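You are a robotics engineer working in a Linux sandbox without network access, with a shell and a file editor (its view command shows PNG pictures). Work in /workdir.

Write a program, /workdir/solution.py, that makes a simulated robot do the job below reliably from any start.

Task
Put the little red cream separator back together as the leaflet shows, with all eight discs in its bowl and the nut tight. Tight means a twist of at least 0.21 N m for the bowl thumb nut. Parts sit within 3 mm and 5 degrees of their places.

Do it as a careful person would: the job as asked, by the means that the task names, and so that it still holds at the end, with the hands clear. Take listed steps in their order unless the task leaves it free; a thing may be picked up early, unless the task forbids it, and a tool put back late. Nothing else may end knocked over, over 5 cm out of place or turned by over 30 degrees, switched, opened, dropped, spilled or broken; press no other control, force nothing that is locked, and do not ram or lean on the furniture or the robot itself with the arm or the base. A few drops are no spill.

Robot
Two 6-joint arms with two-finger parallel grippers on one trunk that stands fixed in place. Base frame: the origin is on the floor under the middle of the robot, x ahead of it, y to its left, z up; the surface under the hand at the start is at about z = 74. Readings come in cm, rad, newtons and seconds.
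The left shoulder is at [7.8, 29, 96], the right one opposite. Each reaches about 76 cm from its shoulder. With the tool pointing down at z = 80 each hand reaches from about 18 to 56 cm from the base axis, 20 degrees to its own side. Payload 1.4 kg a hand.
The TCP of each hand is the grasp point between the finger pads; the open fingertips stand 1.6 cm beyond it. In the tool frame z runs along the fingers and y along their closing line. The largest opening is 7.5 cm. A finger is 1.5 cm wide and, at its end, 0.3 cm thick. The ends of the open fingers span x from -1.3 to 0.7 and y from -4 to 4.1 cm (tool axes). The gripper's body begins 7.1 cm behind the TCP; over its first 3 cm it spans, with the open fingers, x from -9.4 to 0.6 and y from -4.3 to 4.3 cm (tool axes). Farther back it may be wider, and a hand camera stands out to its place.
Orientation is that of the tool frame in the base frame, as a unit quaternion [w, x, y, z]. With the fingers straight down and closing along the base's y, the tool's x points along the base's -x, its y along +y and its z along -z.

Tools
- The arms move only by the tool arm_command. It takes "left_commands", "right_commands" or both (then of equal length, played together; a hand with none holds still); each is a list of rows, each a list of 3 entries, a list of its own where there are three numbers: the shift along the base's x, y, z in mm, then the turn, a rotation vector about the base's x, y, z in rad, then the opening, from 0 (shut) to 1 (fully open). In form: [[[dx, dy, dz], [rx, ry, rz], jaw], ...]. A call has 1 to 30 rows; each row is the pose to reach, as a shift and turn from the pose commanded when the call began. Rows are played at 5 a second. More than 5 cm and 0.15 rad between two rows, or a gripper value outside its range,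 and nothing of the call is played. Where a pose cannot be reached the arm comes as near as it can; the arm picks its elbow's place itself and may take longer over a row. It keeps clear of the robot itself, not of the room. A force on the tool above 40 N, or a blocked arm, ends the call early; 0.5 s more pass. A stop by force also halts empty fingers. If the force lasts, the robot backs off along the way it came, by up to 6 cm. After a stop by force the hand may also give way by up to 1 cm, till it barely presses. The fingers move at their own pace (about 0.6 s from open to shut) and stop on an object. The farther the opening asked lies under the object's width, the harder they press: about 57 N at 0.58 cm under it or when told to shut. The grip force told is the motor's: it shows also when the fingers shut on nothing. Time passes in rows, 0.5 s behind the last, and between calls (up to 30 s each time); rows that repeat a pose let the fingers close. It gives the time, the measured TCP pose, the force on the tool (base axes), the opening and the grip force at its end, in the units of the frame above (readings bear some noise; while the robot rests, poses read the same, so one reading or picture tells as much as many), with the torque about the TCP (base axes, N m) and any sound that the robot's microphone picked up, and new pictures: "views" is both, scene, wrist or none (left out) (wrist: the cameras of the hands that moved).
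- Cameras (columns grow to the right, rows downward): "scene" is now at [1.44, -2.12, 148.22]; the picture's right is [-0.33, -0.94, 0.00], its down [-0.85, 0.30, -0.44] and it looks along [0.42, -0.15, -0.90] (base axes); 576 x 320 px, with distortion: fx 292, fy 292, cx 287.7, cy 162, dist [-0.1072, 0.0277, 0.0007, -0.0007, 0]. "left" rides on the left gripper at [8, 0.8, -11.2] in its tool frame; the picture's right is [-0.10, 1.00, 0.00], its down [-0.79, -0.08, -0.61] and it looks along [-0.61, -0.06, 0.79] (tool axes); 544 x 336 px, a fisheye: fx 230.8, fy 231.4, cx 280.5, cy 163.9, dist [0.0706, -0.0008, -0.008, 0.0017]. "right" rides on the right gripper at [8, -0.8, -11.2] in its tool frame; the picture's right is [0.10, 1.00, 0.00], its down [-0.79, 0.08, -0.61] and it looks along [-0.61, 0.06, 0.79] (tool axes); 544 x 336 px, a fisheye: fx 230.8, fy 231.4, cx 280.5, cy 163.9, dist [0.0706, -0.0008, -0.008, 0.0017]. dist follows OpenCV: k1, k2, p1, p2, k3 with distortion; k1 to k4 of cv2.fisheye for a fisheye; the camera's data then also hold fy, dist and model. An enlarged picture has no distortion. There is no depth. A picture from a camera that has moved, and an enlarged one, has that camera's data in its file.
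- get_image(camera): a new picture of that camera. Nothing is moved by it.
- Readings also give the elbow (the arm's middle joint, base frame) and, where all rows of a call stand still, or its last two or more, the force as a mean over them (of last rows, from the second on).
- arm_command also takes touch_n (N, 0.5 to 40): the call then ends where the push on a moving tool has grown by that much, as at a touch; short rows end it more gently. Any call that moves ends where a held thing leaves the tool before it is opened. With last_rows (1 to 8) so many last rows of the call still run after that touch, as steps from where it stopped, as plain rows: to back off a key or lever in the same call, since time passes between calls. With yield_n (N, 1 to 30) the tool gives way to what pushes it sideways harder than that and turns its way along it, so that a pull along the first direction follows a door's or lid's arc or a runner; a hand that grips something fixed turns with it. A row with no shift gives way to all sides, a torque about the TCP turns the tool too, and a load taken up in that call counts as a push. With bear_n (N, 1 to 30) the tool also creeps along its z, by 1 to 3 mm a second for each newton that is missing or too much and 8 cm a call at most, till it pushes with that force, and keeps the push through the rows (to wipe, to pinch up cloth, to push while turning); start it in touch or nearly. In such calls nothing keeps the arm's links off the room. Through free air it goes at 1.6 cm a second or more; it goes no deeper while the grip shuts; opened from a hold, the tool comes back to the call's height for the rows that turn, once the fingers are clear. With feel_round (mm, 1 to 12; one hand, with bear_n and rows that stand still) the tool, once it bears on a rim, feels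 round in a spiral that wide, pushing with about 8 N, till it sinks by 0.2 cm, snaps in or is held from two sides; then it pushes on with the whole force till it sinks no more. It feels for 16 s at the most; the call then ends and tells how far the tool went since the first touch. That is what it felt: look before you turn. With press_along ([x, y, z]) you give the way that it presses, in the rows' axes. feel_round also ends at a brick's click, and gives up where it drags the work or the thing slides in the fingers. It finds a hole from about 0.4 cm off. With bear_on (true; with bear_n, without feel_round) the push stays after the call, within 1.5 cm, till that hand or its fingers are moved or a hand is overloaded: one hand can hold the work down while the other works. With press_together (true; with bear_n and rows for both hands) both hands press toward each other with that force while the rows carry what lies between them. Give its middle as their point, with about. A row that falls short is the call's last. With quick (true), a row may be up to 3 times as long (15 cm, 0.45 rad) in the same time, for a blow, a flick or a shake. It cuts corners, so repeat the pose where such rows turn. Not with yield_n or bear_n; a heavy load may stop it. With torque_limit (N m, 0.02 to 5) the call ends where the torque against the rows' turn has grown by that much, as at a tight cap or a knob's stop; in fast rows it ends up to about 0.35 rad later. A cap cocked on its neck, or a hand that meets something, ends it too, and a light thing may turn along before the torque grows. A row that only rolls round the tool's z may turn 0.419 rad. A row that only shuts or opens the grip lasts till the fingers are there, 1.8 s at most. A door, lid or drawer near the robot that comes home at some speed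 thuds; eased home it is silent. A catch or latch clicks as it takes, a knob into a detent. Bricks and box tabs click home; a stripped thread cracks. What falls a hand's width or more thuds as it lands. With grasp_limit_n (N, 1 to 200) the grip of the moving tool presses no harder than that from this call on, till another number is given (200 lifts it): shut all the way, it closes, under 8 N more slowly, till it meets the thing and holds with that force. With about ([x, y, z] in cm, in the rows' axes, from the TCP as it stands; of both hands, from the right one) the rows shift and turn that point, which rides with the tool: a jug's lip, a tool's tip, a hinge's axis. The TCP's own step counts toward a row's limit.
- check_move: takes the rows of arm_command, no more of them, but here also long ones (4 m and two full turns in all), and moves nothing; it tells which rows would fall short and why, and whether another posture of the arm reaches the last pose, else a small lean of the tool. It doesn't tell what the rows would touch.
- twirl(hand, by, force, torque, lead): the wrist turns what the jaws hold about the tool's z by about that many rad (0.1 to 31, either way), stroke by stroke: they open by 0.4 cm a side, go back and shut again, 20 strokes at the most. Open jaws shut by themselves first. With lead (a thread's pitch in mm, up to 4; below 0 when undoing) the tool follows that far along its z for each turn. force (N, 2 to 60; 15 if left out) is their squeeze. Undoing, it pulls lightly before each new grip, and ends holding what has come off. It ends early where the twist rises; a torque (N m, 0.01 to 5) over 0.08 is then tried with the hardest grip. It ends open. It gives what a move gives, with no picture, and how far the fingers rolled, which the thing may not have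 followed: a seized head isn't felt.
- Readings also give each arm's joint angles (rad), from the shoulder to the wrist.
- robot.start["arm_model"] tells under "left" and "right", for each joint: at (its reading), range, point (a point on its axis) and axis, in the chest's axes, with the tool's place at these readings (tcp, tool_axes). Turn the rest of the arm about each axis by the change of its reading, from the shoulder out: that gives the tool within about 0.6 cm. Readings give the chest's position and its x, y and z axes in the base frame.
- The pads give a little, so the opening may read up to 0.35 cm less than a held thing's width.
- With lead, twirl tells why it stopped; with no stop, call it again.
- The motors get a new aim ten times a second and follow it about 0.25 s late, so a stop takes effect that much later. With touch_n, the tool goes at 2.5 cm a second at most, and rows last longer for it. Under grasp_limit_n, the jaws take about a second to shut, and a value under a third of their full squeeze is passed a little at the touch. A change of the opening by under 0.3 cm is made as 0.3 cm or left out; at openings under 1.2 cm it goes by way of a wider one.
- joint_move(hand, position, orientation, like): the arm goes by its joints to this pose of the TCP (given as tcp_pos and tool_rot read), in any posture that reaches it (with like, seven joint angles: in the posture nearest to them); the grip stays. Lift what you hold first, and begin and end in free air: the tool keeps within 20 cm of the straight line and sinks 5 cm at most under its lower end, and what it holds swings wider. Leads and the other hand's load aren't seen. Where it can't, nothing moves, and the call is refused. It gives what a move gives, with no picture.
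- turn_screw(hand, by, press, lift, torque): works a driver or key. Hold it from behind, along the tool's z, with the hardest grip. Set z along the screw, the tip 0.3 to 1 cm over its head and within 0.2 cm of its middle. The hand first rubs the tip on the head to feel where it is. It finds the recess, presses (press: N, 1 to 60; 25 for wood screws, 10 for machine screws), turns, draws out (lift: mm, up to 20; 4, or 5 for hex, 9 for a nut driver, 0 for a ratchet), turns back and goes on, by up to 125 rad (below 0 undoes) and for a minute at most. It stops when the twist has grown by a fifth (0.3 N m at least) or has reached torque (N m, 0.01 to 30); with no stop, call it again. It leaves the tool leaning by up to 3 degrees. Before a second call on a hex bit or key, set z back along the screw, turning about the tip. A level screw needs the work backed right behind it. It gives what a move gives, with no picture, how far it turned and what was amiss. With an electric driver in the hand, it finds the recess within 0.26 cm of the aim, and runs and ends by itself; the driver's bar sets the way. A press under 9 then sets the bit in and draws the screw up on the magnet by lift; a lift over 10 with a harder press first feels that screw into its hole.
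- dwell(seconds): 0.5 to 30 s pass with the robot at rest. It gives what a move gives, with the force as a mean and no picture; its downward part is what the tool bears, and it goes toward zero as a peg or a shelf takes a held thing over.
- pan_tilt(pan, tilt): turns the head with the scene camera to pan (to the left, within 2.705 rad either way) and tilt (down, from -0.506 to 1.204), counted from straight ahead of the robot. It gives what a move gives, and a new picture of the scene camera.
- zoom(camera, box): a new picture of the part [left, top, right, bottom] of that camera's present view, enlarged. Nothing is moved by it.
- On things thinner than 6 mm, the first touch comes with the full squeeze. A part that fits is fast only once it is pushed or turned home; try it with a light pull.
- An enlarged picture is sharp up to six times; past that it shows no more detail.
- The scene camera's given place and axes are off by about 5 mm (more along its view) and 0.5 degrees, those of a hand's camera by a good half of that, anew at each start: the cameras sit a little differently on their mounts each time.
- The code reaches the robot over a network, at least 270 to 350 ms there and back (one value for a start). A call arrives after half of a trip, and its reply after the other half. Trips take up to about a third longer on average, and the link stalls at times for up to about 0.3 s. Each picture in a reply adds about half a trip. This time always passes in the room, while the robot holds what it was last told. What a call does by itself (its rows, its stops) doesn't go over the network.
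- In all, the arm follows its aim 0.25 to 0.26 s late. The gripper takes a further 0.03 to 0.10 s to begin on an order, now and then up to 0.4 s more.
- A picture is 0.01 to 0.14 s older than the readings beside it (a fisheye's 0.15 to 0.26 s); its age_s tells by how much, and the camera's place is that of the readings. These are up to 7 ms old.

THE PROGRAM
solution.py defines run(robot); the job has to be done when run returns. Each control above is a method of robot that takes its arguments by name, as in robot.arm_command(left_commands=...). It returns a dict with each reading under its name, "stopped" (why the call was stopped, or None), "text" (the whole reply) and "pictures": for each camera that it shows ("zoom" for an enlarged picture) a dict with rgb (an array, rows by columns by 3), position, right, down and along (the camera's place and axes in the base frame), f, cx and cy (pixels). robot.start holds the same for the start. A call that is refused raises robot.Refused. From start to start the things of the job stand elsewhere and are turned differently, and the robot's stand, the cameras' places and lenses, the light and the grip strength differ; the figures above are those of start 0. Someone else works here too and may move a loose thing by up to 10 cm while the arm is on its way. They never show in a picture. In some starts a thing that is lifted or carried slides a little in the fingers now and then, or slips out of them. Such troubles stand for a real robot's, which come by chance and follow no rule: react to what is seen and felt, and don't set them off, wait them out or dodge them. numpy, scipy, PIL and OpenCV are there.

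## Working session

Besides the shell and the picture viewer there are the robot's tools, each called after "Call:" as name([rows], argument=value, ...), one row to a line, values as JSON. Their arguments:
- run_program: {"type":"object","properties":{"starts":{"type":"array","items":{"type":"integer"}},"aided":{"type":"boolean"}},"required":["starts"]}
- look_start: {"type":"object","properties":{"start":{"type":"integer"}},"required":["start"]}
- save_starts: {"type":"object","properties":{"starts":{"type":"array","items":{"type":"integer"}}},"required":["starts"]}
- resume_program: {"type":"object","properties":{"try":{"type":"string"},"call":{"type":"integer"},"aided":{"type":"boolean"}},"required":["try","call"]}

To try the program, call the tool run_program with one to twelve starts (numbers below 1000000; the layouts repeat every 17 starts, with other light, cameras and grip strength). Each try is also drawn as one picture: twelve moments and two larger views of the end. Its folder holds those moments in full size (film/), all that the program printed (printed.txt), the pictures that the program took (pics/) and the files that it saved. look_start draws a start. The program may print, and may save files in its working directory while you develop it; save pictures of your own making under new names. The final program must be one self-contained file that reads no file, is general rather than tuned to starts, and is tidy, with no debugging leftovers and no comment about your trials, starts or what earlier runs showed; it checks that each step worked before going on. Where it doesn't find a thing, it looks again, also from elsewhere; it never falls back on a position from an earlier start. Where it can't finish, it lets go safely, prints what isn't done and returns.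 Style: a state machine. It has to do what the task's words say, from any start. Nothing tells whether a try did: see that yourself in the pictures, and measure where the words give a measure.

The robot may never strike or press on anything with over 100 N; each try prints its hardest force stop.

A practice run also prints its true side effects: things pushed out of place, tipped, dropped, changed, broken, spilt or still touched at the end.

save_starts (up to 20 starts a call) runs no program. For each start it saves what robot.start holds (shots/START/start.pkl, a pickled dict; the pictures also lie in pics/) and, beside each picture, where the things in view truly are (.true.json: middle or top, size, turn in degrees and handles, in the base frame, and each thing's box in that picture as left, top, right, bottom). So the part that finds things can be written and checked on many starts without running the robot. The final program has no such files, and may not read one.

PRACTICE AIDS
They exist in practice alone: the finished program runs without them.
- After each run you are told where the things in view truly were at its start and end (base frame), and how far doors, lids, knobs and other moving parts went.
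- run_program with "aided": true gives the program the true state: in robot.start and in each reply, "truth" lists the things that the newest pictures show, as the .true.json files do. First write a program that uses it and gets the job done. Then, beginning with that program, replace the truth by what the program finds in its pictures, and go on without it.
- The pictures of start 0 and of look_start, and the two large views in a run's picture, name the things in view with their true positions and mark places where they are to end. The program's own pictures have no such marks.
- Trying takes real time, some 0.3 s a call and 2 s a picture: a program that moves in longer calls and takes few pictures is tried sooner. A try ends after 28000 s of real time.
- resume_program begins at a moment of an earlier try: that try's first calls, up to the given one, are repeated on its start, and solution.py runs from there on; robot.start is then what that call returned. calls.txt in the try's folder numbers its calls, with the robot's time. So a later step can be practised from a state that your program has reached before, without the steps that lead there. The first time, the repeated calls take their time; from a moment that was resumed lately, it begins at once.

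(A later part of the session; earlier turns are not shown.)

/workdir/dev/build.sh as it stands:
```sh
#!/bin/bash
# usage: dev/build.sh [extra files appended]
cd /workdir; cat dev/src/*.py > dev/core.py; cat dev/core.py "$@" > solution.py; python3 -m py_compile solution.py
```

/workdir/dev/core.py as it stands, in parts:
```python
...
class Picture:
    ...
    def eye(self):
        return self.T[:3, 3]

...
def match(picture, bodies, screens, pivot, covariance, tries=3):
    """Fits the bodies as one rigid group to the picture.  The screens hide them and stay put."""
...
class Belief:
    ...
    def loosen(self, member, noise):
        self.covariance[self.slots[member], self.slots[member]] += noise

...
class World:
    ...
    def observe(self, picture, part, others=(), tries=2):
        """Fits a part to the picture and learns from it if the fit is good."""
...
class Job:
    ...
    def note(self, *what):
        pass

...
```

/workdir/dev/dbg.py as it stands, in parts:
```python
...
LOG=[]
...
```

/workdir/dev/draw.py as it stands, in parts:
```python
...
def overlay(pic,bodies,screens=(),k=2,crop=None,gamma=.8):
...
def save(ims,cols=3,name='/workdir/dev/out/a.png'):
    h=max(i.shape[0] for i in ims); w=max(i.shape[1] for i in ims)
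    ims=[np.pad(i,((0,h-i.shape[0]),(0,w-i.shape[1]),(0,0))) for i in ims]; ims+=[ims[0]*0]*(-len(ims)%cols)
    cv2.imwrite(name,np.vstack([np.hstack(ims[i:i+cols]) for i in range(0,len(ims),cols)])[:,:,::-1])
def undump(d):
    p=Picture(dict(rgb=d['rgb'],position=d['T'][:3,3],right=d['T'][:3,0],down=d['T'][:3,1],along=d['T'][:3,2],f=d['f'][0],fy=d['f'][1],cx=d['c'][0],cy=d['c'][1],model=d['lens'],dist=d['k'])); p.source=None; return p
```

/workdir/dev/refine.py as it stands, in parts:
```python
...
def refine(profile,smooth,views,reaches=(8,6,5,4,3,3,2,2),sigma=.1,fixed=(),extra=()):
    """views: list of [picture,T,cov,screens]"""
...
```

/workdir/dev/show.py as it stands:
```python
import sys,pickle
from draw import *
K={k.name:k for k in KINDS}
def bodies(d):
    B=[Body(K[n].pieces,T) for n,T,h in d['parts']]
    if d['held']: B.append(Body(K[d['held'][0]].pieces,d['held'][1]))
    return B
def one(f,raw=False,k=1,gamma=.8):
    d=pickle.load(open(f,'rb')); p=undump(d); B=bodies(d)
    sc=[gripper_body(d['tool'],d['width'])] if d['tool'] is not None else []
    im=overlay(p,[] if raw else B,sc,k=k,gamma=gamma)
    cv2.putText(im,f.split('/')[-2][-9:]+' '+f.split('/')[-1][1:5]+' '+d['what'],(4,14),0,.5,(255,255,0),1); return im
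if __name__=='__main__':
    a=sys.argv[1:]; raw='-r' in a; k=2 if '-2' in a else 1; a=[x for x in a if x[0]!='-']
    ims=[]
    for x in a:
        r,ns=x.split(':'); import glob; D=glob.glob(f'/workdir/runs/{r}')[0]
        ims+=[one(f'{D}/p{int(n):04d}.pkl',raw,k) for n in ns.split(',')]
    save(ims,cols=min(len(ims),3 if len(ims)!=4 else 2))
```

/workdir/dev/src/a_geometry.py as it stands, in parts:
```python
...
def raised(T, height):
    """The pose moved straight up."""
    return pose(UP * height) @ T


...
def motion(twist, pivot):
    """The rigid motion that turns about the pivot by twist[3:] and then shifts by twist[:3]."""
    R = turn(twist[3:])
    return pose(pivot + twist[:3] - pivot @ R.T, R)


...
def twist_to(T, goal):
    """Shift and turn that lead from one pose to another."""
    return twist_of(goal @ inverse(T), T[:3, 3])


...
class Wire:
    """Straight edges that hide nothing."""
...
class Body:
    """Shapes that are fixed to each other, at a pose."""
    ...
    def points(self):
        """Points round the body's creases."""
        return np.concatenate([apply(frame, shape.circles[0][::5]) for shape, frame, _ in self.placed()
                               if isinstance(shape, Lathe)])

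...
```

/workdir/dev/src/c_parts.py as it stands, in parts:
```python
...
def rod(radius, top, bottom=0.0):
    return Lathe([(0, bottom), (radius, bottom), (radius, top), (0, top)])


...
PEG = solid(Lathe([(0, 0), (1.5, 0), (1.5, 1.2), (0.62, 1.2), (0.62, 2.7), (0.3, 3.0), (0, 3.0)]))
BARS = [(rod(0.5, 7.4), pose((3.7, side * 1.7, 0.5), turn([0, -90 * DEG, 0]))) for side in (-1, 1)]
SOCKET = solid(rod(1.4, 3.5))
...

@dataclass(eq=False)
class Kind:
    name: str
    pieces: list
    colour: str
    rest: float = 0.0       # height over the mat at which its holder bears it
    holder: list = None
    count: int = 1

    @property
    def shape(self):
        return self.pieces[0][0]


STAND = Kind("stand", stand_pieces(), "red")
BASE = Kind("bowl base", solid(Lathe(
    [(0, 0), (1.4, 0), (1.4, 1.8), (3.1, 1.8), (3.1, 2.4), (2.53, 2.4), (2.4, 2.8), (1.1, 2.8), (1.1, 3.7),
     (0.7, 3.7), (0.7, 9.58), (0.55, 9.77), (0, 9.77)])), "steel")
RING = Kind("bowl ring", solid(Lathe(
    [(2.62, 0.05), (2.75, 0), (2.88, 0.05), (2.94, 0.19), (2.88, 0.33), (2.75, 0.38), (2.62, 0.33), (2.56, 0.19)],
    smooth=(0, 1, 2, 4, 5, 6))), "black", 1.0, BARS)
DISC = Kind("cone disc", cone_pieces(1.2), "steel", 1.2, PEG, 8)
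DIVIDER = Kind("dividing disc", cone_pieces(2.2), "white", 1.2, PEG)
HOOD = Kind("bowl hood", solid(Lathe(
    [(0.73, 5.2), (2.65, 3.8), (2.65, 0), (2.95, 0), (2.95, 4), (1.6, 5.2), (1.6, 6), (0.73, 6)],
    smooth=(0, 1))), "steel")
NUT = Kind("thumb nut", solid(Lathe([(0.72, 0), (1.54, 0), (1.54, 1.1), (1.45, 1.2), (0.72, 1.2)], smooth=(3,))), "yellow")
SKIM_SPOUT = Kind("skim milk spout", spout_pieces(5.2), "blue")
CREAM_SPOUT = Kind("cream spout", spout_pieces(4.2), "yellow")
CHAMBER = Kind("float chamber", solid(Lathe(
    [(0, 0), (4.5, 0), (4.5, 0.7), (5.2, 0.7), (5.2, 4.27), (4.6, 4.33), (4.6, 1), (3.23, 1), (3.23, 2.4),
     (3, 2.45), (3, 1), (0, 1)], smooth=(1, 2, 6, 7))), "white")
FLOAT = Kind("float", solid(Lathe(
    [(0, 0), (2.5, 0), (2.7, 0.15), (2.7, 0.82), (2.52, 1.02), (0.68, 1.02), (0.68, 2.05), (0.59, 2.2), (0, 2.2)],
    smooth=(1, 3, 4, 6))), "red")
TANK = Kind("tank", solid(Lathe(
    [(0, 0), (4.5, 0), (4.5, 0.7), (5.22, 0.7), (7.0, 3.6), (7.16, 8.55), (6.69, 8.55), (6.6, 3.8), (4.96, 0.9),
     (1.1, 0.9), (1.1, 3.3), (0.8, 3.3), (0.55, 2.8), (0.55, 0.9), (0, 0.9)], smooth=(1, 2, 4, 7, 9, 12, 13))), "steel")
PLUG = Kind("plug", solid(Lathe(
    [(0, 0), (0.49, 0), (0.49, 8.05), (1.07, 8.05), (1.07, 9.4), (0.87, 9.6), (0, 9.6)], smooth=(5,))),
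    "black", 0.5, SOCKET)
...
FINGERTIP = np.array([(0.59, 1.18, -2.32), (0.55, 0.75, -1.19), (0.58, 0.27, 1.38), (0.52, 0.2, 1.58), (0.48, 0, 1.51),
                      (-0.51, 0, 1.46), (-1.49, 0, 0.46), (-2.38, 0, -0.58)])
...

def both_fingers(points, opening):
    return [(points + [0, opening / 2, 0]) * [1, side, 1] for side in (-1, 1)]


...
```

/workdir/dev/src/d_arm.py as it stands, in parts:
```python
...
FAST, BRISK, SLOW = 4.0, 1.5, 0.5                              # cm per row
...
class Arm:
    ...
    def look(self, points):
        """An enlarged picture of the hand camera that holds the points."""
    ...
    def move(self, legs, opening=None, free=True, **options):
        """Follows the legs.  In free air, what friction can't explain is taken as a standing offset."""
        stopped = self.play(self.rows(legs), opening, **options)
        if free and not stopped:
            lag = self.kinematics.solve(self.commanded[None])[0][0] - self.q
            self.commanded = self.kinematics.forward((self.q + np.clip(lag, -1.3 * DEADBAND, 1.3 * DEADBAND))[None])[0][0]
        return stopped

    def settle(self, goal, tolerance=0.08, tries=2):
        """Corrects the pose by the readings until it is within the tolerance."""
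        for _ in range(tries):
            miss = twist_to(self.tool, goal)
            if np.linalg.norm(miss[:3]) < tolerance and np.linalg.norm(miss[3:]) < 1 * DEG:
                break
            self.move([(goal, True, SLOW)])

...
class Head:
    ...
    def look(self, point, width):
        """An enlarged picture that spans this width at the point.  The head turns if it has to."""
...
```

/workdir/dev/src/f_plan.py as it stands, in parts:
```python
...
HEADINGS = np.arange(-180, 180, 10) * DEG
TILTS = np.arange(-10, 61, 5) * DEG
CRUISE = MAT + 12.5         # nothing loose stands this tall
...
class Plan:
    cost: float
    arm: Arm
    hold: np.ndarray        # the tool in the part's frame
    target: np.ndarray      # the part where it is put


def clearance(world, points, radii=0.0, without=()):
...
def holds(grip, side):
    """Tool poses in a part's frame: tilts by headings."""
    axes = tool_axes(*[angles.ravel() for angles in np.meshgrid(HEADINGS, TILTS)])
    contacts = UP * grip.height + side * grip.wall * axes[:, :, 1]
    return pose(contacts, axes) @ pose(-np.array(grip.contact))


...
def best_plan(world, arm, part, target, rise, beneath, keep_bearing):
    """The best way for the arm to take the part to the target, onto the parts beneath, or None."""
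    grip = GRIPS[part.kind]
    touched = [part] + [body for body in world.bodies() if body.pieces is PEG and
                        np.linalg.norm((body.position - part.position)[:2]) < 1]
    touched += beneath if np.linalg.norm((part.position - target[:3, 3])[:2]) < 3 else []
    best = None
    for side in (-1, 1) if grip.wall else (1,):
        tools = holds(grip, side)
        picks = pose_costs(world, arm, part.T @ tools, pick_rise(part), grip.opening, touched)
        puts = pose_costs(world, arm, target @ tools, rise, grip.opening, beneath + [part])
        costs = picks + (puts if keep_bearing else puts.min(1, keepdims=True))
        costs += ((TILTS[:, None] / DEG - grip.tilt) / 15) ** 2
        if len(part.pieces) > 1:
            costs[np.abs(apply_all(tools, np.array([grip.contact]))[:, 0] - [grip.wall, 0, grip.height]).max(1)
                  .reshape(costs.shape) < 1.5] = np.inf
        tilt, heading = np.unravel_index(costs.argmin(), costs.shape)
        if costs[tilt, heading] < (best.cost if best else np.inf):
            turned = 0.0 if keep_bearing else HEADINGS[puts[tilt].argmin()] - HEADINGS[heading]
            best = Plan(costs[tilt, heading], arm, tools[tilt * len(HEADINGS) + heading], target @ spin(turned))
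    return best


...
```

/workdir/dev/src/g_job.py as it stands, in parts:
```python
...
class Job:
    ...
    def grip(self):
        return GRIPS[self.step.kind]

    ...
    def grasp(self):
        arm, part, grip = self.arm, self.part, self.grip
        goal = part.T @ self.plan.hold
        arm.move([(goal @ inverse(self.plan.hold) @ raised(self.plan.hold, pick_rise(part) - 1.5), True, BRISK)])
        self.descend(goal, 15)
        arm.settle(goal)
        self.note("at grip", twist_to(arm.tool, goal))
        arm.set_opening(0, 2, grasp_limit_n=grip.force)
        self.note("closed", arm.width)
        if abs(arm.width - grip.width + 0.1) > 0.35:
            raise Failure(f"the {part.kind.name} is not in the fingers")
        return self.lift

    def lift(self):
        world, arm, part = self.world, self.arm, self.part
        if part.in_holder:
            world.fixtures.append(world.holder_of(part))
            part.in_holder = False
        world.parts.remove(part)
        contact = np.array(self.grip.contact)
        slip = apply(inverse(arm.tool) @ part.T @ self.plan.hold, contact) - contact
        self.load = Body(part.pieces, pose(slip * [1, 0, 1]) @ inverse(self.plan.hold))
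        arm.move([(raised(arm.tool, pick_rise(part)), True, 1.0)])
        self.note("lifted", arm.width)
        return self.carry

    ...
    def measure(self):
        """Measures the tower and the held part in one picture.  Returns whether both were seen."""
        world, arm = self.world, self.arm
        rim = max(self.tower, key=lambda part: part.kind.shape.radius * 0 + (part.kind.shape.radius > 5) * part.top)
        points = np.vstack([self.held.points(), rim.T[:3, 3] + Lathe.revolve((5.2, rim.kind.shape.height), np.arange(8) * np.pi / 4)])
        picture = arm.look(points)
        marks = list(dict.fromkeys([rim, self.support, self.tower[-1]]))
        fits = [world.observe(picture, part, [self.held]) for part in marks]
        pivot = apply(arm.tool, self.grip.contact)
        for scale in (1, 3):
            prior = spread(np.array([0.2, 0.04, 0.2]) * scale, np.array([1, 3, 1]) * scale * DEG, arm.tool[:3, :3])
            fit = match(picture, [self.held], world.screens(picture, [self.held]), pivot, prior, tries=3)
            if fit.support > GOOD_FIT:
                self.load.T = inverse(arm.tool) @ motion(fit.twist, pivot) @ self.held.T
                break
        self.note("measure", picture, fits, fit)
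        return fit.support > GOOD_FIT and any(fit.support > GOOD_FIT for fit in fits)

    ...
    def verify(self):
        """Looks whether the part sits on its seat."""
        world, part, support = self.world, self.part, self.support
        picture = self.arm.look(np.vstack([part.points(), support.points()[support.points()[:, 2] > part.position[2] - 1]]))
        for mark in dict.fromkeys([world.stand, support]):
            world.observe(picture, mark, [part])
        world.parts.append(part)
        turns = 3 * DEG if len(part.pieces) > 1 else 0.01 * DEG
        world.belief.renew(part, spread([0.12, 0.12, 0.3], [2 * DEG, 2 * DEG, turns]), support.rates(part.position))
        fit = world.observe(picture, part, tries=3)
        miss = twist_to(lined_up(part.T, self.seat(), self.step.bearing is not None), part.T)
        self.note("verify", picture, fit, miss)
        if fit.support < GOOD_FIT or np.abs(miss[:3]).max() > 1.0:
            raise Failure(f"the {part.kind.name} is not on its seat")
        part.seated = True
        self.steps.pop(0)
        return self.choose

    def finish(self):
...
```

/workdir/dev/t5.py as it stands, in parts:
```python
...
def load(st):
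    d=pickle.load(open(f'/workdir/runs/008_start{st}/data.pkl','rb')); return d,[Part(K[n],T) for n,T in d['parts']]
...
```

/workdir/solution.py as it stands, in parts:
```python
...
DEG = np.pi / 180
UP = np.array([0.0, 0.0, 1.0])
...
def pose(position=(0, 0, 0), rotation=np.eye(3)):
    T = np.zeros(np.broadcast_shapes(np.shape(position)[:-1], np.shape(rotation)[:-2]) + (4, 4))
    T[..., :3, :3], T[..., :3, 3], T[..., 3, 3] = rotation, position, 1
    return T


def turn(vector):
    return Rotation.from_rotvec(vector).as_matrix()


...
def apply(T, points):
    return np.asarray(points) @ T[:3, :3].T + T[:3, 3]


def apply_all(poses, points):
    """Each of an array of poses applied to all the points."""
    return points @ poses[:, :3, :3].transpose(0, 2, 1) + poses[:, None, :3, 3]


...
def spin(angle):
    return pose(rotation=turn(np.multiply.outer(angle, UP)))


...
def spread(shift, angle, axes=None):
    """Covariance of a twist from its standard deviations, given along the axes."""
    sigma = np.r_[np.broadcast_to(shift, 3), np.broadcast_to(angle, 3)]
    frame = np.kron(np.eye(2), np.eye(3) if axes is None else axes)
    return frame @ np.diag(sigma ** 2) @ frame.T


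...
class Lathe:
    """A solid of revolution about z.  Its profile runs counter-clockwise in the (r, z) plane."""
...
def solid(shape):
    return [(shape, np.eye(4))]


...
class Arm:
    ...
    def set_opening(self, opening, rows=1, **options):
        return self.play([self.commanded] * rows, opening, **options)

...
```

```bash
cd /workdir
python3 - <<'E'
import re
p='dev/src/c_parts.py'; s=open(p).read()
s=s.replace("BARS = [(rod(0.5, 7.4), pose((3.7, side * 1.7, 0.5), turn([0, -90 * DEG, 0]))) for side in (-1, 1)]","BARS = [(rod(0.38, 6.95), pose((3.47, side * 1.77, 0.62), turn([0, -90 * DEG, 0]))) for side in (-1, 1)]")
s=s.replace('''RING = Kind("bowl ring", solid(Lathe(
    [(2.62, 0.05), (2.75, 0), (2.88, 0.05), (2.94, 0.19), (2.88, 0.33), (2.75, 0.38), (2.62, 0.33), (2.56, 0.19)],
    smooth=(0, 1, 2, 4, 5, 6))), "black", 1.0, BARS)''','''RING = Kind("bowl ring", solid(Lathe([(2.6, 0), (2.92, 0), (2.92, 0.34), (2.6, 0.34)])), "black", 1.0, BARS)''')
a=s.index("@dataclass\nclass Grip:"); b=s.index("@dataclass\nclass Step:")
s=s[:a]+'''@dataclass
class Grip:
    height: float           # of the contact on the part
    depth: float            # of the fingertips under the contact
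    width: float            # of what the fingers close on
    opening: float          # while they come and go
    force: float
    wall: float = 0.0       # radius of the wall that is pinched; 0 for a grip across the middle
    tilt: float = 12.0      # how far the tool best leans (degrees)
    shut: float = 0.0       # opening at which the fingers stop, for a soft part


GRIPS = {
    BASE: Grip(7.4, 1.3, 1.4, 3.6, 40),
    RING: Grip(0.17, 0.5, 5.65, 7.5, 15, shut=5.55),
    DISC: Grip(0.11, 0.55, 4.84, 6.2, 15),
    DIVIDER: Grip(0.11, 0.55, 4.84, 6.2, 15),
    HOOD: Grip(2.9, 1.3, 5.9, 7.5, 25),
    NUT: Grip(0.75, 0.5, 3.1, 4.6, 25, tilt=0),
    SKIM_SPOUT: Grip(4.2, 0.5, 0.6, 1.45, 40, wall=4.9),
    CREAM_SPOUT: Grip(3.2, 0.5, 0.6, 1.45, 40, wall=4.9),
    CHAMBER: Grip(3.2, 0.5, 0.6, 1.8, 40, wall=4.9),
    FLOAT: Grip(1.8, 0.5, 1.36, 2.8, 15, tilt=20),
    TANK: Grip(7.4, 1.3, 0.47, 2.4, 55, wall=6.92, tilt=35),
    PLUG: Grip(8.75, 1.0, 2.14, 3.8, 30, tilt=35),
}


'''+s[b:]
s=s.replace('''def both_fingers(''','''def pad_contact(depth, tilt):
    """The middle of the level line across the pads that lies this far over their lowest corner."""
    corner, *far_edge = FINGERTIP[4:] + [0, 0, 0.04]
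    up, forward = -np.array([np.sin(tilt), 0, np.cos(tilt)]), np.array([-np.cos(tilt), 0, np.sin(tilt)])
    edge = np.array([corner, *far_edge]) - corner
    return corner + depth * up + forward * (np.interp(depth, edge @ up, edge @ forward) - depth * np.tan(tilt)) / 2


def both_fingers(''',1)
open(p,'w').write(s)
p='dev/src/f_plan.py'; s=open(p).read()
s=s.replace("TILTS = np.arange(-10, 61, 5) * DEG","TILTS = np.arange(0, 61, 5) * DEG")
s=s.replace('''    target: np.ndarray      # the part where it is put
''','''    target: np.ndarray      # the part where it is put
    contact: np.ndarray     # where the pads touch the part, in the tool frame
''')
s=s.replace('''    contacts = UP * grip.height + side * grip.wall * axes[:, :, 1]
    return pose(contacts, axes) @ pose(-np.array(grip.contact))
''','''    contacts = np.repeat([pad_contact(grip.depth, tilt) for tilt in TILTS], len(HEADINGS), 0)
    return pose(UP * grip.height + side * grip.wall * axes[:, :, 1], axes) @ pose(-contacts)
''')
s=s.replace('''            costs[np.abs(apply_all(tools, np.array([grip.contact]))[:, 0] - [grip.wall, 0, grip.height]).max(1)
                  .reshape(costs.shape) < 1.5] = np.inf
''','''            costs[:, -side * np.sin(HEADINGS) > 0.9] = np.inf
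''')
s=s.replace("best = Plan(costs[tilt, heading], arm, tools[tilt * len(HEADINGS) + heading], target @ spin(turned))","best = Plan(costs[tilt, heading], arm, tools[tilt * len(HEADINGS) + heading], target @ spin(turned),\n                        pad_contact(grip.depth, TILTS[tilt]))")
open(p,'w').write(s)
p='dev/src/g_job.py'; s=open(p).read()
s=s.replace("contact = np.array(self.grip.contact)","contact = self.plan.contact").replace("apply(arm.tool, self.grip.contact)","apply(arm.tool, self.plan.contact)")
s=s.replace("arm.set_opening(0, 2, grasp_limit_n=grip.force)","arm.set_opening(grip.shut, 2, grasp_limit_n=grip.force)")
s=s.replace("rim = max(self.tower, key=lambda part: part.kind.shape.radius * 0 + (part.kind.shape.radius > 5) * part.top)","rim = [part for part in self.tower if part.kind.shape.radius > 5][-1]")
s=s.replace('''        part.seated = True
        self.steps.pop(0)
        return self.choose
''','''        part.seated = True
        self.steps.pop(0)
        return self.choose
''')
open(p,'w').write(s)
E
cat > dev/resume.sh <<'E'
#!/bin/bash
# usage: dev/resume.sh RUN CALL [extra files]
cd /workdir; f=$(ls runs/$1/s$(printf %04d $2)_*.bin | head -1); name=${f##*_}; name=${name%.bin}; shift 2
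n=$(basename $f | cut -c2-5 | sed 's/^0*//')
echo "RESUME=($n,'$name','$(base64 -w0 $f)')" > /tmp/resume.py; dev/build.sh dev/dbg.py /tmp/resume.py "$@"; echo $f $(wc -c < solution.py)
E
chmod +x dev/resume.sh
cat > /tmp/opt.py <<'E'
STOP_AT=13
E
dev/build.sh dev/dbg.py /tmp/opt.py; cd dev; python3 - <<'E'
from show import *
from refine import refine
print([pad_contact(d,t*DEG).round(2) for d in(.5,1.3) for t in (0,20,35,60)])
V=[]
for f in('../runs/010_start0/p0032.pkl','../runs/010_start4/p0029.pkl'):
    d=pickle.load(open(f,'rb')); p=undump(d); T=[T for n,T,h in d['parts'] if n=='bowl ring'][0]; V.append([p,T,spread([.2,.2,.03],.5*DEG),[]])
refine(RING.shape.start,(),V,fixed=[(0,1),(1,1)])
E
```

```text
[array([-0.24,  0.  ,  1.05]), array([-0.06,  0.  ,  1.21]), array([0.07, 0.  , 1.22]), array([0.2 , 0.  , 1.04]), array([-0.61,  0.  ,  0.25]), array([-0.37,  0.  ,  0.47]), array([-0.26,  0.  ,  0.48]), array([-0.17,  0.  ,  0.07])]
(2.67,0.00|0.8/65) (2.98,-0.00|0.7/80) (2.96,0.06|0.7/134) (2.62,0.25|0.3/126)
  support [0.55 0.63]
```

```bash
cd /workdir/dev; python3 - <<'E'
from show import *
from refine import refine
V=[]
for f in('../runs/010_start0/p0032.pkl','../runs/010_start4/p0029.pkl'):
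    d=pickle.load(open(f,'rb')); p=undump(d); T=[T for n,T,h in d['parts'] if n=='bowl ring'][0]; V.append([p,T,spread([.2,.2,.03],.5*DEG),[]])
P,Ts=refine([(2.56,0),(2.94,0),(2.94,.35),(2.56,.35)],(),V,reaches=(3,3,2,2),sigma=.04,fixed=[(0,1),(1,1)])
save([overlay(v[0],[Body(solid(Lathe(P)),T)],k=3,crop=(T[:3,3],660),gamma=.55)[100:-100] for v,T in zip(V,Ts)],2)
E
```

```text
(2.55,-0.00|0.0/65) (2.93,0.00|0.3/63) (2.94,0.34|0.1/140) (2.56,0.35|0.3/122)
  support [0.15 0.23]
```

View /workdir/dev/out/a.png

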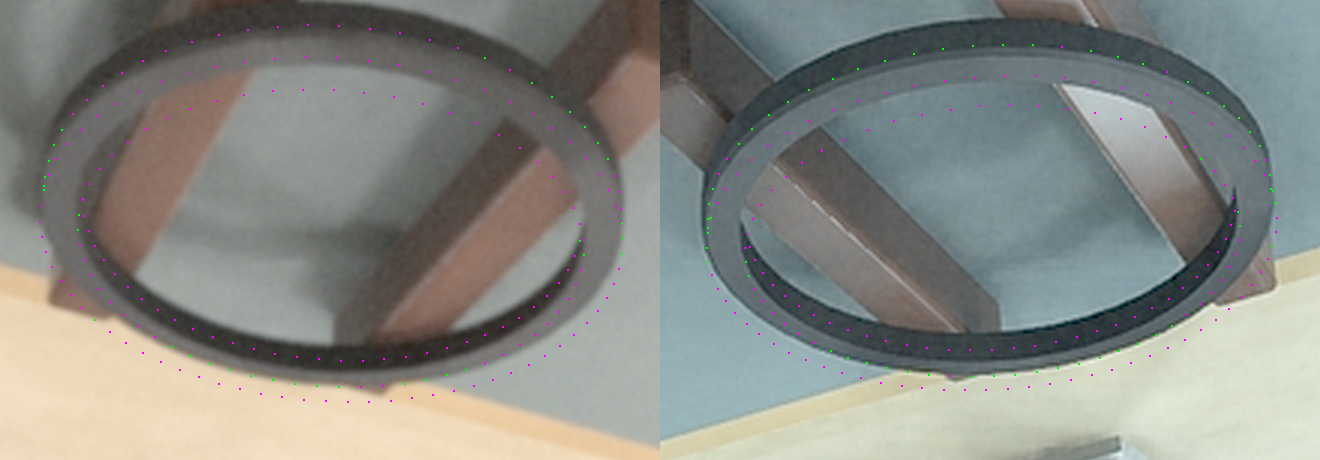

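```bash
cd /workdir/dev; python3 - <<'E'
from show import *
from refine import refine
V=[]; prof=[(2.56,0),(2.94,0),(2.94,.35),(2.56,.35)]
for f in('../runs/010_start0/p0032.pkl','../runs/010_start4/p0029.pkl'):
    d=pickle.load(open(f,'rb')); p=undump(d); T=[T for n,T,h in d['parts'] if n=='bowl ring'][0]
    B=Body(solid(Lathe(prof)),T); fit=match(p,[B],[],B.middle,spread(.3,1*DEG),tries=5); print(fit.support,fit.twist)
    V.append([p,motion(fit.twist,B.middle)@T,spread([.2,.2,.2],.5*DEG),[]])
P,Ts=refine(prof,(),V,reaches=(4,3,3,2,2),sigma=.05,fixed=[(0,1),(1,1),(1,0)])
print([ (T-v[1])[:3,3] for v,T in zip(V,Ts)])
E
```

```text
0.6527355885772873 [-0.07 -0.03 -0.12 -0.    0.   -0.  ]
0.7351090500340711 [-0.07  0.02 -0.15  0.    0.   -0.  ]
(2.56,-0.00|0.8/66) (2.94,0.00|0.7/66) (2.92,0.35|0.7/140) (2.57,0.36|0.7/122)
  support [0.68 0.77]
[array([ 0.01,  0.  , -0.01]), array([-0.01,  0.01,  0.01])]
```

```bash
cd /workdir; sed -i 's/\[(2.6, 0), (2.92, 0), (2.92, 0.34), (2.6, 0.34)\]/[(2.56, 0), (2.94, 0), (2.93, 0.35), (2.57, 0.35)]/' dev/src/c_parts.py; dev/build.sh dev/dbg.py /tmp/opt.py
```

```text
(no output)
```

Call:
run_program(starts=[0,4,2])

```text
start 0: the program ran to its end; ended at 112 s after 41 calls; force stops 0; side effects: none; picture: runs/011_start0/film.png
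truly, at the start (base frame, cm): separator stand middle [41.0, -10.0, 79.4], turned -90.0 degrees; bowl base middle [49.5, 3.0, 80.0], turned -90.0 degrees; bowl ring middle [50.0, 11.5, 76.1], turned -90.0 degrees; cone disc middle [27.0, 3.5, 76.7], turned -90.0 degrees; cone disc middle [27.0, 11.5, 76.7], turned -90.0 degrees; cone disc middle [27.0, 19.5, 76.7], turned -90.0 degrees; cone disc middle [27.0, 27.5, 76.7], turned -90.0 degrees; cone disc middle [34.5, 3.5, 76.7], turned -90.0 degrees; cone disc middle [34.5, 11.5, 76.7], turned -90.0 degrees; cone disc middle [34.5, 19.5, 76.7], turned -90.0 degrees; cone disc middle [34.5, 27.5, 76.7], turned -90.0 degrees; dividing disc middle [42.2, 11.5, 77.2], turned -90.0 degrees; bowl hood middle [48.5, 29.8, 77.9], turned -52.0 degrees; skim milk spout middle [28.5, -28.0, 77.5], turned -90.0 degrees; cream spout middle [40.5, -28.0, 77.0], turned -90.0 degrees; float chamber middle [25.1, -46.7, 77.0], turned -132.0 degrees
truly, at the end (base frame, cm): separator stand middle [41.0, -10.0, 79.4], turned -90.0 degrees; bowl base middle [41.1, -9.9, 86.2], turned -102.0 degrees; bowl ring middle [50.3, 11.7, 76.1], turned -85.0 degrees; cone disc middle [27.0, 3.5, 76.7], turned -90.0 degrees; cone disc middle [27.0, 11.5, 76.7], turned -90.0 degrees; cone disc middle [27.0, 19.5, 76.7], turned -90.0 degrees; cone disc middle [27.0, 27.5, 76.7], turned -90.0 degrees; cone disc middle [34.5, 3.5, 76.7], turned -90.0 degrees; cone disc middle [34.5, 11.5, 76.7], turned -90.0 degrees; cone disc middle [34.5, 19.5, 76.7], turned -90.0 degrees; cone disc middle [34.5, 27.5, 76.7], turned -90.0 degrees; dividing disc middle [42.2, 11.5, 77.2], turned -90.0 degrees; bowl hood middle [48.5, 29.8, 77.9], turned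 -52.0 degrees; skim milk spout middle [28.5, -28.0, 77.5], turned -90.0 degrees; cream spout middle [40.5, -28.0, 77.0], turned -90.0 degrees; float chamber middle [25.1, -46.7, 77.0], turned -132.0 degrees
FAILURE the bowl ring is not seen in the hand | step 1 real 333 s

start 4: the program ran to its end; ended at 88 s after 37 calls; force stops 0; side effects: none; picture: runs/011_start4/film.png
truly, at the start (base frame, cm): separator stand middle [46.0, -10.0, 79.4], turned -90.0 degrees; bowl base middle [54.5, 3.0, 80.0], turned -90.0 degrees; bowl ring middle [55.0, 11.5, 76.1], turned -90.0 degrees; cone disc middle [32.0, 3.5, 76.7], turned -90.0 degrees; cone disc middle [32.0, 11.5, 76.7], turned -90.0 degrees; cone disc middle [32.0, 19.5, 76.7], turned -90.0 degrees; cone disc middle [32.0, 27.5, 76.7], turned -90.0 degrees; cone disc middle [39.5, 3.5, 76.7], turned -90.0 degrees; cone disc middle [39.5, 11.5, 76.7], turned -90.0 degrees; cone disc middle [39.5, 19.5, 76.7], turned -90.0 degrees; cone disc middle [39.5, 27.5, 76.7], turned -90.0 degrees; dividing disc middle [47.2, 11.5, 77.2], turned -90.0 degrees; bowl hood middle [50.8, 30.3, 77.9], turned -15.0 degrees; skim milk spout middle [33.5, -28.1, 77.5], turned -90.0 degrees; cream spout middle [45.5, -28.1, 77.0], turned -90.0 degrees; float chamber middle [31.8, -47.6, 77.0], turned -5.0 degrees
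truly, at the end (base frame, cm): separator stand middle [46.0, -10.0, 79.4], turned -90.0 degrees; bowl base middle [46.0, -10.1, 86.2], turned -102.0 degrees; bowl ring middle [54.8, 11.5, 76.1], turned -95.0 degrees; cone disc middle [32.0, 3.5, 76.7], turned -90.0 degrees; cone disc middle [32.0, 11.5, 76.7], turned -90.0 degrees; cone disc middle [32.0, 19.5, 76.7], turned -90.0 degrees; cone disc middle [39.5, 3.5, 76.7], turned -90.0 degrees; cone disc middle [39.5, 11.5, 76.7], turned -90.0 degrees; cone disc middle [39.5, 19.5, 76.7], turned -90.0 degrees; cone disc middle [39.5, 27.5, 76.7], turned -90.0 degrees; dividing disc middle [47.2, 11.5, 77.2], turned -90.0 degrees; bowl hood middle [50.8, 30.3, 77.9], turned -15.0 degrees; skim milk spout middle [33.5, -28.1, 77.5], turned -90.0 degrees; cream spout middle [45.5, -28.1, 77.0], turned -90.0 degrees; float chamber middle [31.8, -47.6, 77.0], turned -5.0 degrees; float middle [56.0, -23.0, 76.1], turned -90.0 degrees
FAILURE the bowl ring is not seen in the hand | step 1 real 269 s

start 2: the program ran to its end; ended at 121 s after 48 calls; force stops 0; side effects: none; picture: runs/011_start2/film.png
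truly, at the start (base frame, cm): separator stand middle [44.9, -10.5, 79.4], turned -90.0 degrees; bowl base middle [53.5, 2.5, 80.0], turned -90.0 degrees; bowl ring middle [54.0, 11.0, 76.1], turned -90.0 degrees; cone disc middle [31.0, 3.1, 76.7], turned -90.0 degrees; cone disc middle [31.0, 11.1, 76.7], turned -90.0 degrees; cone disc middle [31.1, 19.1, 76.7], turned -90.0 degrees; cone disc middle [31.1, 27.1, 76.7], turned -90.0 degrees; cone disc middle [38.5, 3.0, 76.7], turned -90.0 degrees; cone disc middle [38.5, 11.0, 76.7], turned -90.0 degrees; cone disc middle [38.6, 19.0, 76.7], turned -90.0 degrees; cone disc middle [38.6, 27.0, 76.7], turned -90.0 degrees; dividing disc middle [46.2, 11.0, 77.2], turned -90.0 degrees; bowl hood middle [60.1, 21.4, 77.7], turned -163.0 degrees; skim milk spout middle [32.3, -28.5, 77.5], turned -90.0 degrees; cream spout middle [44.3, -28.6, 77.0], turned -90.0 degrees; float chamber middle [30.0, -49.8, 77.0], turned -36.0 degrees
truly, at the end (base frame, cm): separator stand middle [44.9, -10.5, 79.4], turned -90.0 degrees; bowl base middle [45.0, -10.5, 86.2], turned -92.0 degrees; bowl ring middle [54.3, 10.9, 76.1], turned -94.0 degrees; cone disc middle [31.0, 3.1, 76.7], turned -90.0 degrees; cone disc middle [31.0, 11.1, 76.7], turned -90.0 degrees; cone disc middle [31.1, 19.1, 76.7], turned -90.0 degrees; cone disc middle [31.1, 27.1, 76.7], turned -90.0 degrees; cone disc middle [38.5, 3.0, 76.7], turned -90.0 degrees; cone disc middle [38.5, 11.0, 76.7], turned -90.0 degrees; cone disc middle [38.6, 19.0, 76.7], turned -90.0 degrees; cone disc middle [38.6, 27.0, 76.7], turned -90.0 degrees; dividing disc middle [46.2, 11.0, 77.2], turned -90.0 degrees; bowl hood middle [60.1, 21.4, 77.7], turned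 -163.0 degrees; skim milk spout middle [32.3, -28.5, 77.5], turned -90.0 degrees; cream spout middle [44.3, -28.6, 77.0], turned -90.0 degrees; float chamber middle [30.0, -49.8, 77.0], turned -36.0 degrees
FAILURE the bowl ring is not seen in the hand | step 1 real 359 s
```

```bash
cd /workdir; for s in 0 4 2; do sed -n '/step 1/,$p' runs/011_start$s/log.txt; done; sed -n 1,18p runs/011_start2/log.txt
```

```text
== step 1 bowl ring right cost 6.1 tilt 35 at [49.68 11.72 75.9 ]
  [32 94s] travel None
  [33 94s] approach fit(0.67/194 [ 0.06 -0.12 -0.03] [-0.1  0.1 -0. ])
  [35 98s] descend None 0.19 F[ 5.  6. -0.] g0
  [37 101s] at grip [-0.05 -0.02  0.02] [ 0.   0.1 -0.1]
  [38 103s] closed 5.45 F[-6. -6.  1.] g0
  [39 105s] lifted 5.42 F[-1. -2. -0.] g0
  [40 111s] travel None
  [41 111s] measure fit(0.67/246 [0.05 0.02 0.02] [ 0.1  0.1 -0. ]) fit(0.55/314 [-0.02 -0.01  0.  ] [ 0.1  0.  -0. ]) fit(0.12/179 [-0.09 -0.06 -0.05] [-3.4 11.4 -0.4])
FAILURE the bowl ring is not seen in the hand
== step 1 bowl ring left cost 5.9 tilt 35 at [55.23 12.23 75.9 ]
  [28 70s] travel None
  [29 70s] approach fit(0.76/199 [ 0.06 -0.01  0.05] [0.1 0.1 0. ])
  [31 75s] descend None -0.39 F[-4.  2.  1.] g0
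  [33 77s] at grip [ 0.14 -0.06  0.32] [ 0.  -0.2 -0.2]
  [34 79s] closed 5.41 F[-1. -1. -1.] g1
  [35 81s] lifted 5.41 F[ 0.  0. -1.] g0
  [36 87s] travel None
  [37 87s] measure fit(0.70/282 [0.11 0.12 0.05] [0.1 0.1 0. ]) fit(0.68/315 [0.02 0.03 0.02] [-0.2 -0.   0. ]) fit(0.17/184 [-0.51  0.43 -0.27] [-5.6 -8.1  0.1])
FAILURE the bowl ring is not seen in the hand
== step 1 bowl ring left cost 5.9 tilt 35 at [54.83 10.62 75.9 ]
  [39 104s] travel None
  [40 104s] approach fit(0.77/198 [-0.43  0.37  0.04] [ 0.4  0.1 -0. ])
  [42 109s] descend None -0.16 F[-0. -1.  1.] g0
  [44 111s] at grip [-0.19  0.05 -0.13] [-0.1  0.2  0.1]
  [45 113s] closed 5.47 F[-0. -0.  0.] g0
  [46 115s] lifted 5.44 F[-1.  0. -0.] g0
  [47 120s] travel None
  [48 120s] measure fit(0.75/209 [-0.01 -0.06  0.04] [-0.  -0.3 -0. ]) fit(0.62/331 [-0.02  0.02 -0.01] [-0.2  0.1  0. ]) fit(0.17/166 [ 0.24 -0.21  0.45] [ 9.7  5.  -0.4])
FAILURE the bowl ring is not seen in the hand
-> survey
  [7 35s] travel None
  [10 40s] travel None
== step 0 bowl base right cost 1.5 tilt 30 at [54.37  2.1  74.9 ]
  [12 46s] travel None
  [13 46s] approach fit(0.62/347 [-0.18  0.22  0.47] [ 0.5 -0.2  0. ])
  [15 52s] descend None 0.36 F[-2. -2.  0.] g0
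  [17 54s] at grip [0.04 0.09 0.22] [-0.   0.1 -0.1]
  [18 56s] closed 1.33 F[-0.  1. -0.] g35
  [19 58s] lifted 1.33 F[-1. -1. -3.] g35
  [20 65s] travel None
  [21 65s] measure fit(0.61/345 [-0.02  0.07 -0.02] [ 0.1  0.2 -0.1]) fit(0.56/296 [-0.06 -0.04  0.02] [ 0.1 -0.5 -0. ])
  [23 68s] measure fit(0.62/299 [-0.03  0.02  0.  ] [-0.   0.1 -0.1]) fit(0.57/296 [0. 0. 0.] [ 0. -0. -0.])
  [23 68s] align [ 0.13 -0.32 -0.12] [-0.4  0.1  0. ]
  [26 70s] measure fit(0.63/301 [ 0.02 -0.11 -0.02] [-0.   0.1 -0.1]) fit(0.58/296 [ 0.  0. -0.] [ 0.  0. -0.])
  [26 70s] align [-0.03 -0.08 -0.09] [-0.  0.  0.]
  [29 76s] descend None -0.03 F[-2. -1. -2.] g35
  [29 76s] inserted -0.03 [-0.01 -0.02  0.03] [-0.   0.1  0. ] F[-2. -1. -2.] g35
```

```bash
cd /workdir; python3 - <<'E'
import cv2
im=cv2.imread('runs/010_start0/film.png'); a=im[680:860,860:1080]
b=cv2.imread('runs/010_start4/film.png')[680:860,860:1080]
import numpy as np
o=np.hstack([cv2.resize((255*(x/255.)**.6).astype('uint8'),None,fx=3,fy=3,interpolation=cv2.INTER_CUBIC) for x in(a,b)]); cv2.imwrite('dev/out/a.png',o)
E
ls runs/010_start0/film; cat runs/011_start0/calls.txt | tail -8
```

```text
00_0s.png
01_9s.png
02_11s.png
03_43s.png
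04_50s.png
05_55s.png
06_62s.png
07_68s.png
08_74s.png
09_89s.png
10_94s.png
11_100s.png
34 96.6 s arm_command
35 98.5 s arm_command
36 99.8 s arm_command
37 100.9 s arm_command
38 103.4 s arm_command
39 105.3 s arm_command
40 110.8 s arm_command
41 111.2 s zoom
```

View /workdir/dev/out/a.png

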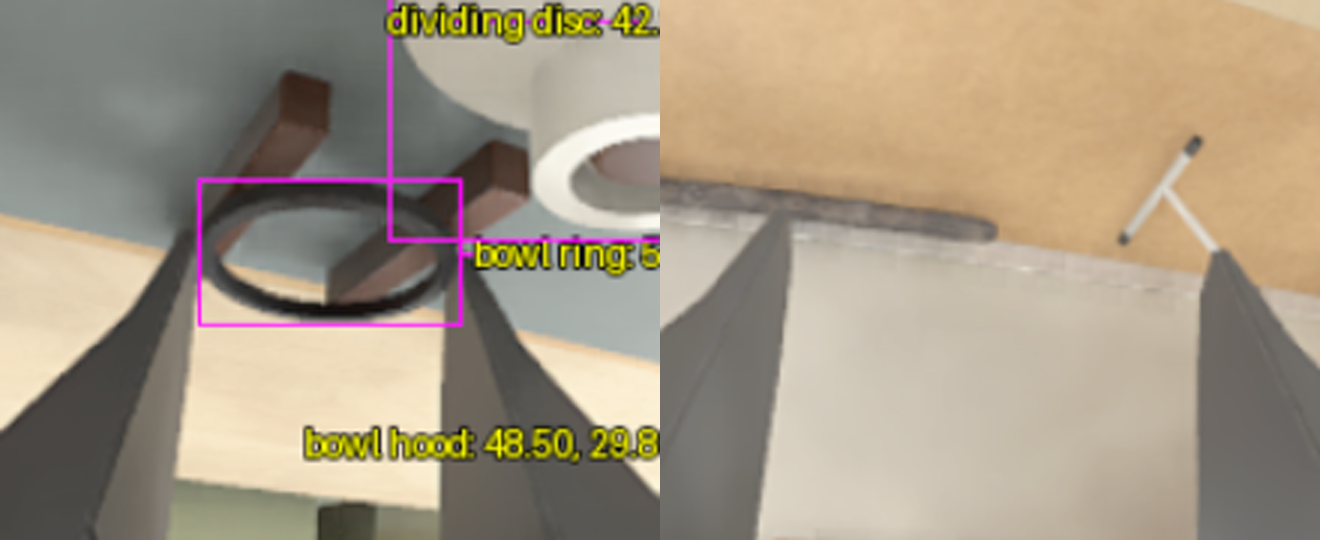

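```bash
cd /workdir; cat > /tmp/h.py <<'E'
def HOOK(job,state):
    arm,part=job.arm,job.part
    goal=part.T@job.plan.hold
    arm.move([(raised(goal,1.5),True,BRISK)]); arm.move([(goal,True,SLOW)]); arm.settle(goal)
    job.note('at',arm.look(part.points()),twist_to(arm.tool,goal))
    for w in (5.5,5.2,4.9):
        arm.set_opening(w,2,grasp_limit_n=200); job.note('closed',w,arm.width,arm.look(part.points()))
        arm.move([(raised(goal,1.2),True,SLOW)]); job.note('lifted',arm.width,arm.look(part.points()))
        arm.move([(goal,True,SLOW)]); arm.settle(goal)
    LOG.append(arm.reply['text'])
E
dev/resume.sh 011_start0 33 /tmp/h.py
```

```text
runs/011_start0/s0033_1_grasp.bin 345112
```

Call:
resume_program(try="011_start0", call=33)

```text
start 0: the program ran to its end; ended at 125 s after 26 calls; force stops 0; side effects: skimmer ring is still touched; picture: runs/012_start0/film.png
truly, at the start (base frame, cm): separator stand middle [41.0, -10.0, 79.4], turned -90.0 degrees; bowl base middle [49.5, 3.0, 80.0], turned -90.0 degrees; bowl ring middle [50.0, 11.5, 76.1], turned -90.0 degrees; cone disc middle [27.0, 3.5, 76.7], turned -90.0 degrees; cone disc middle [27.0, 11.5, 76.7], turned -90.0 degrees; cone disc middle [27.0, 19.5, 76.7], turned -90.0 degrees; cone disc middle [27.0, 27.5, 76.7], turned -90.0 degrees; cone disc middle [34.5, 3.5, 76.7], turned -90.0 degrees; cone disc middle [34.5, 11.5, 76.7], turned -90.0 degrees; cone disc middle [34.5, 19.5, 76.7], turned -90.0 degrees; cone disc middle [34.5, 27.5, 76.7], turned -90.0 degrees; dividing disc middle [42.2, 11.5, 77.2], turned -90.0 degrees; bowl hood middle [48.5, 29.8, 77.9], turned -52.0 degrees; skim milk spout middle [28.5, -28.0, 77.5], turned -90.0 degrees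; cream spout middle [40.5, -28.0, 77.0], turned -90.0 degrees; float chamber middle [25.1, -46.7, 77.0], turned -132.0 degrees
truly, at the end (base frame, cm): separator stand middle [41.0, -10.0, 79.4], turned -90.0 degrees; bowl base middle [41.1, -9.9, 86.2], turned -102.0 degrees; bowl ring middle [50.4, 11.7, 76.1], turned -85.0 degrees; cone disc middle [27.0, 3.5, 76.7], turned -90.0 degrees; cone disc middle [27.0, 11.5, 76.7], turned -90.0 degrees; cone disc middle [27.0, 19.5, 76.7], turned -90.0 degrees; cone disc middle [27.0, 27.5, 76.7], turned -90.0 degrees; cone disc middle [34.5, 3.5, 76.7], turned -90.0 degrees; cone disc middle [34.5, 11.5, 76.7], turned -90.0 degrees; cone disc middle [34.5, 19.5, 76.7], turned -90.0 degrees; cone disc middle [34.5, 27.5, 76.7], turned -90.0 degrees; dividing disc middle [42.2, 11.5, 77.2], turned -90.0 degrees; bowl hood middle [48.5, 29.8, 77.9], turned -52.0 degrees; skim milk spout middle [28.5, -28.0, 77.5], turned -90.0 degrees; cream spout middle [40.5, -28.0, 77.0], turned -90.0 degrees; float chamber middle [25.1, -46.7, 77.0], turned -132.0 degrees
done | step 1 real 148 s
```

```bash
cd /workdir; cut -c1-250 runs/012_start0/log.txt; cd dev; python3 - <<'E'
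from show import *
import glob
ims=[]
for f in sorted(glob.glob('../runs/012_start0/p*.pkl')):
    d=pickle.load(open(f,'rb')); p=undump(d); B=[b for b,(n,_,_) in zip(bodies(d),d['parts']) if n=='bowl ring']
    fing=Body([(Wire(t,.15),np.eye(4)) for t in both_fingers(FINGERTIP,d['width'])],d['tool'])
    ims.append(overlay(p,[fing],k=1,gamma=.6)[110:440,60:484])
save(ims[:1]+ims[1::2][:2]+ims[2::2],3)
E
```

```text
  [38 100s] at [0.1  0.06 0.08] [ 0.2 -0.2 -0. ]
  [40 102s] closed 5.50 5.52 F[-2. -1.  0.] g1
  [42 104s] lifted 5.52 F[-1. -0. -1.] g0
  [47 110s] closed 5.20 5.23 F[-2. -3.  1.] g1
  [49 112s] lifted 5.21 F[-2. -2. -1.] g0
  [54 118s] closed 4.90 4.92 F[-1. -1.  4.] g0
  [56 120s] lifted 4.92 F[-2. -2.  0.] g0
clock: 124.7
left_tcp_pos: [25.78, 46.87, 103.84]
left_tool_rot: [0.178, -0.339, 0.921, 0.068]
left_force: [0.1, 0.6, 1.3]
left_wrist_torque: [0.0, 0.02, -0.02]
left_width: 7.49
left_grip_force: 0.0
left_joint angles: [-0.703, -0.208, 0.0, 1.782, 1.183, 1.574, 0.0]
left_elbow: [3.41, 27.79, 121.8]
right_tcp_pos: [49.45, 11.63, 78.1]
right_tool_rot: [0.295, -0.138, 0.943, 0.07]
right_force: [2.3, 2.2, 6.8]
right_wrist_torque: [-0.04, 0.14, 0.08]
right_width: 4.9
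right_grip_force: 0.1
right_joint angles: [0.799, 1.15, 0.0, 0.916, 0.504, 1.808, 0.438]
right_elbow: [24.22, -11.32, 106.8]
right joints allow a turn about the tool's z of: [1.571, -2.443]
chest position: [-0.01, -0.0, 96.0]
chest axes: [[1.0, 0.0, 0.0002], [0.0, 1.0, 0.0001], [-0.0002, -0.0001, 1.0]]
head pan, tilt: [-0.15, 1.0]
done
```

View /workdir/dev/out/a.png

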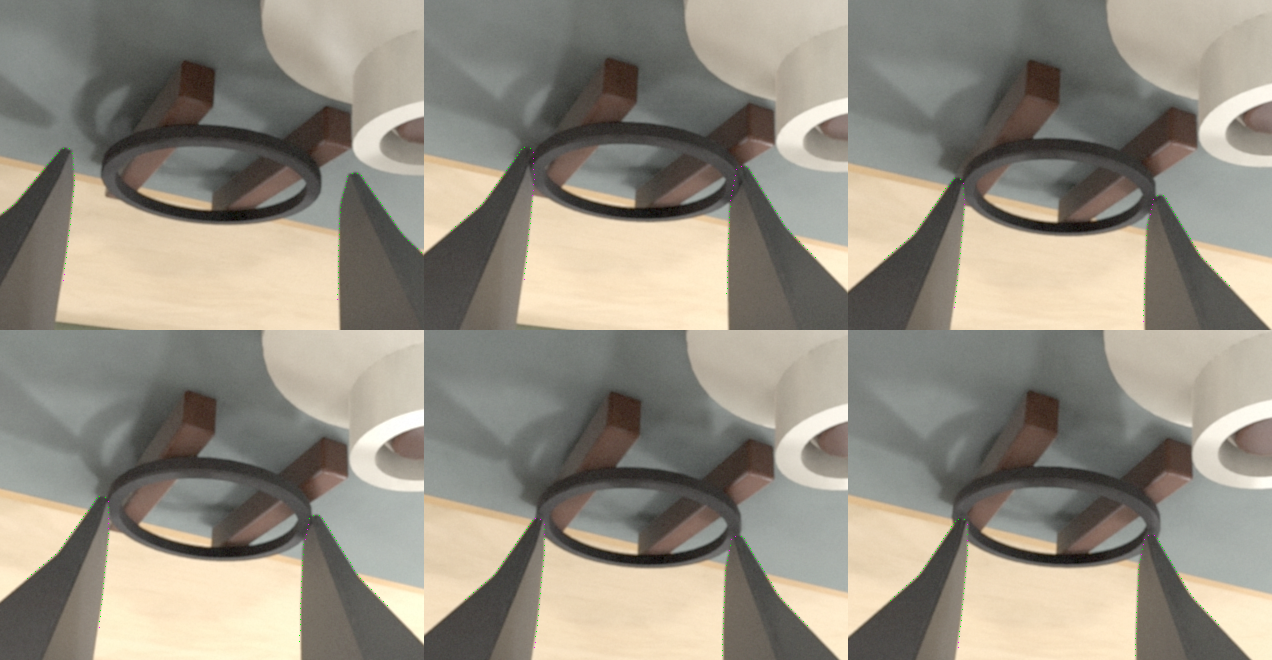

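```bash
cd /workdir; cat > /tmp/h.py <<'E'
def HOOK(job,state):
    arm,part,world=job.arm,job.part,job.world
    for w,off,op,deeper in ((5.0,0,7.5,0),(5.3,0,7.5,0.3),(0,2.75,1.6,0)):
        hold=raised(job.plan.hold,-deeper)@pose((0,off,0))
        arm.move([(raised(part.T@hold,2),True,BRISK)],opening=op)
        world.belief.loosen(part,spread([.3,.3,0.01],.01)); job.note('obs',world.observe(arm.look(part.points()),part,tries=3),part.position)
        goal=part.T@hold
        arm.move([(goal,True,SLOW)]); arm.settle(goal)
        arm.set_opening(w,2,grasp_limit_n=15); job.note('closed',w,arm.width,arm.look(part.points()),twist_to(arm.tool,goal))
        arm.move([(raised(goal,1.5),True,SLOW)]); job.note('lifted',arm.width,arm.look(part.points()))
        arm.move([(raised(goal,0.2),True,SLOW)]); arm.set_opening(op,2)
E
dev/resume.sh 011_start0 33 /tmp/h.py
```

```text
runs/011_start0/s0033_1_grasp.bin 345337
```

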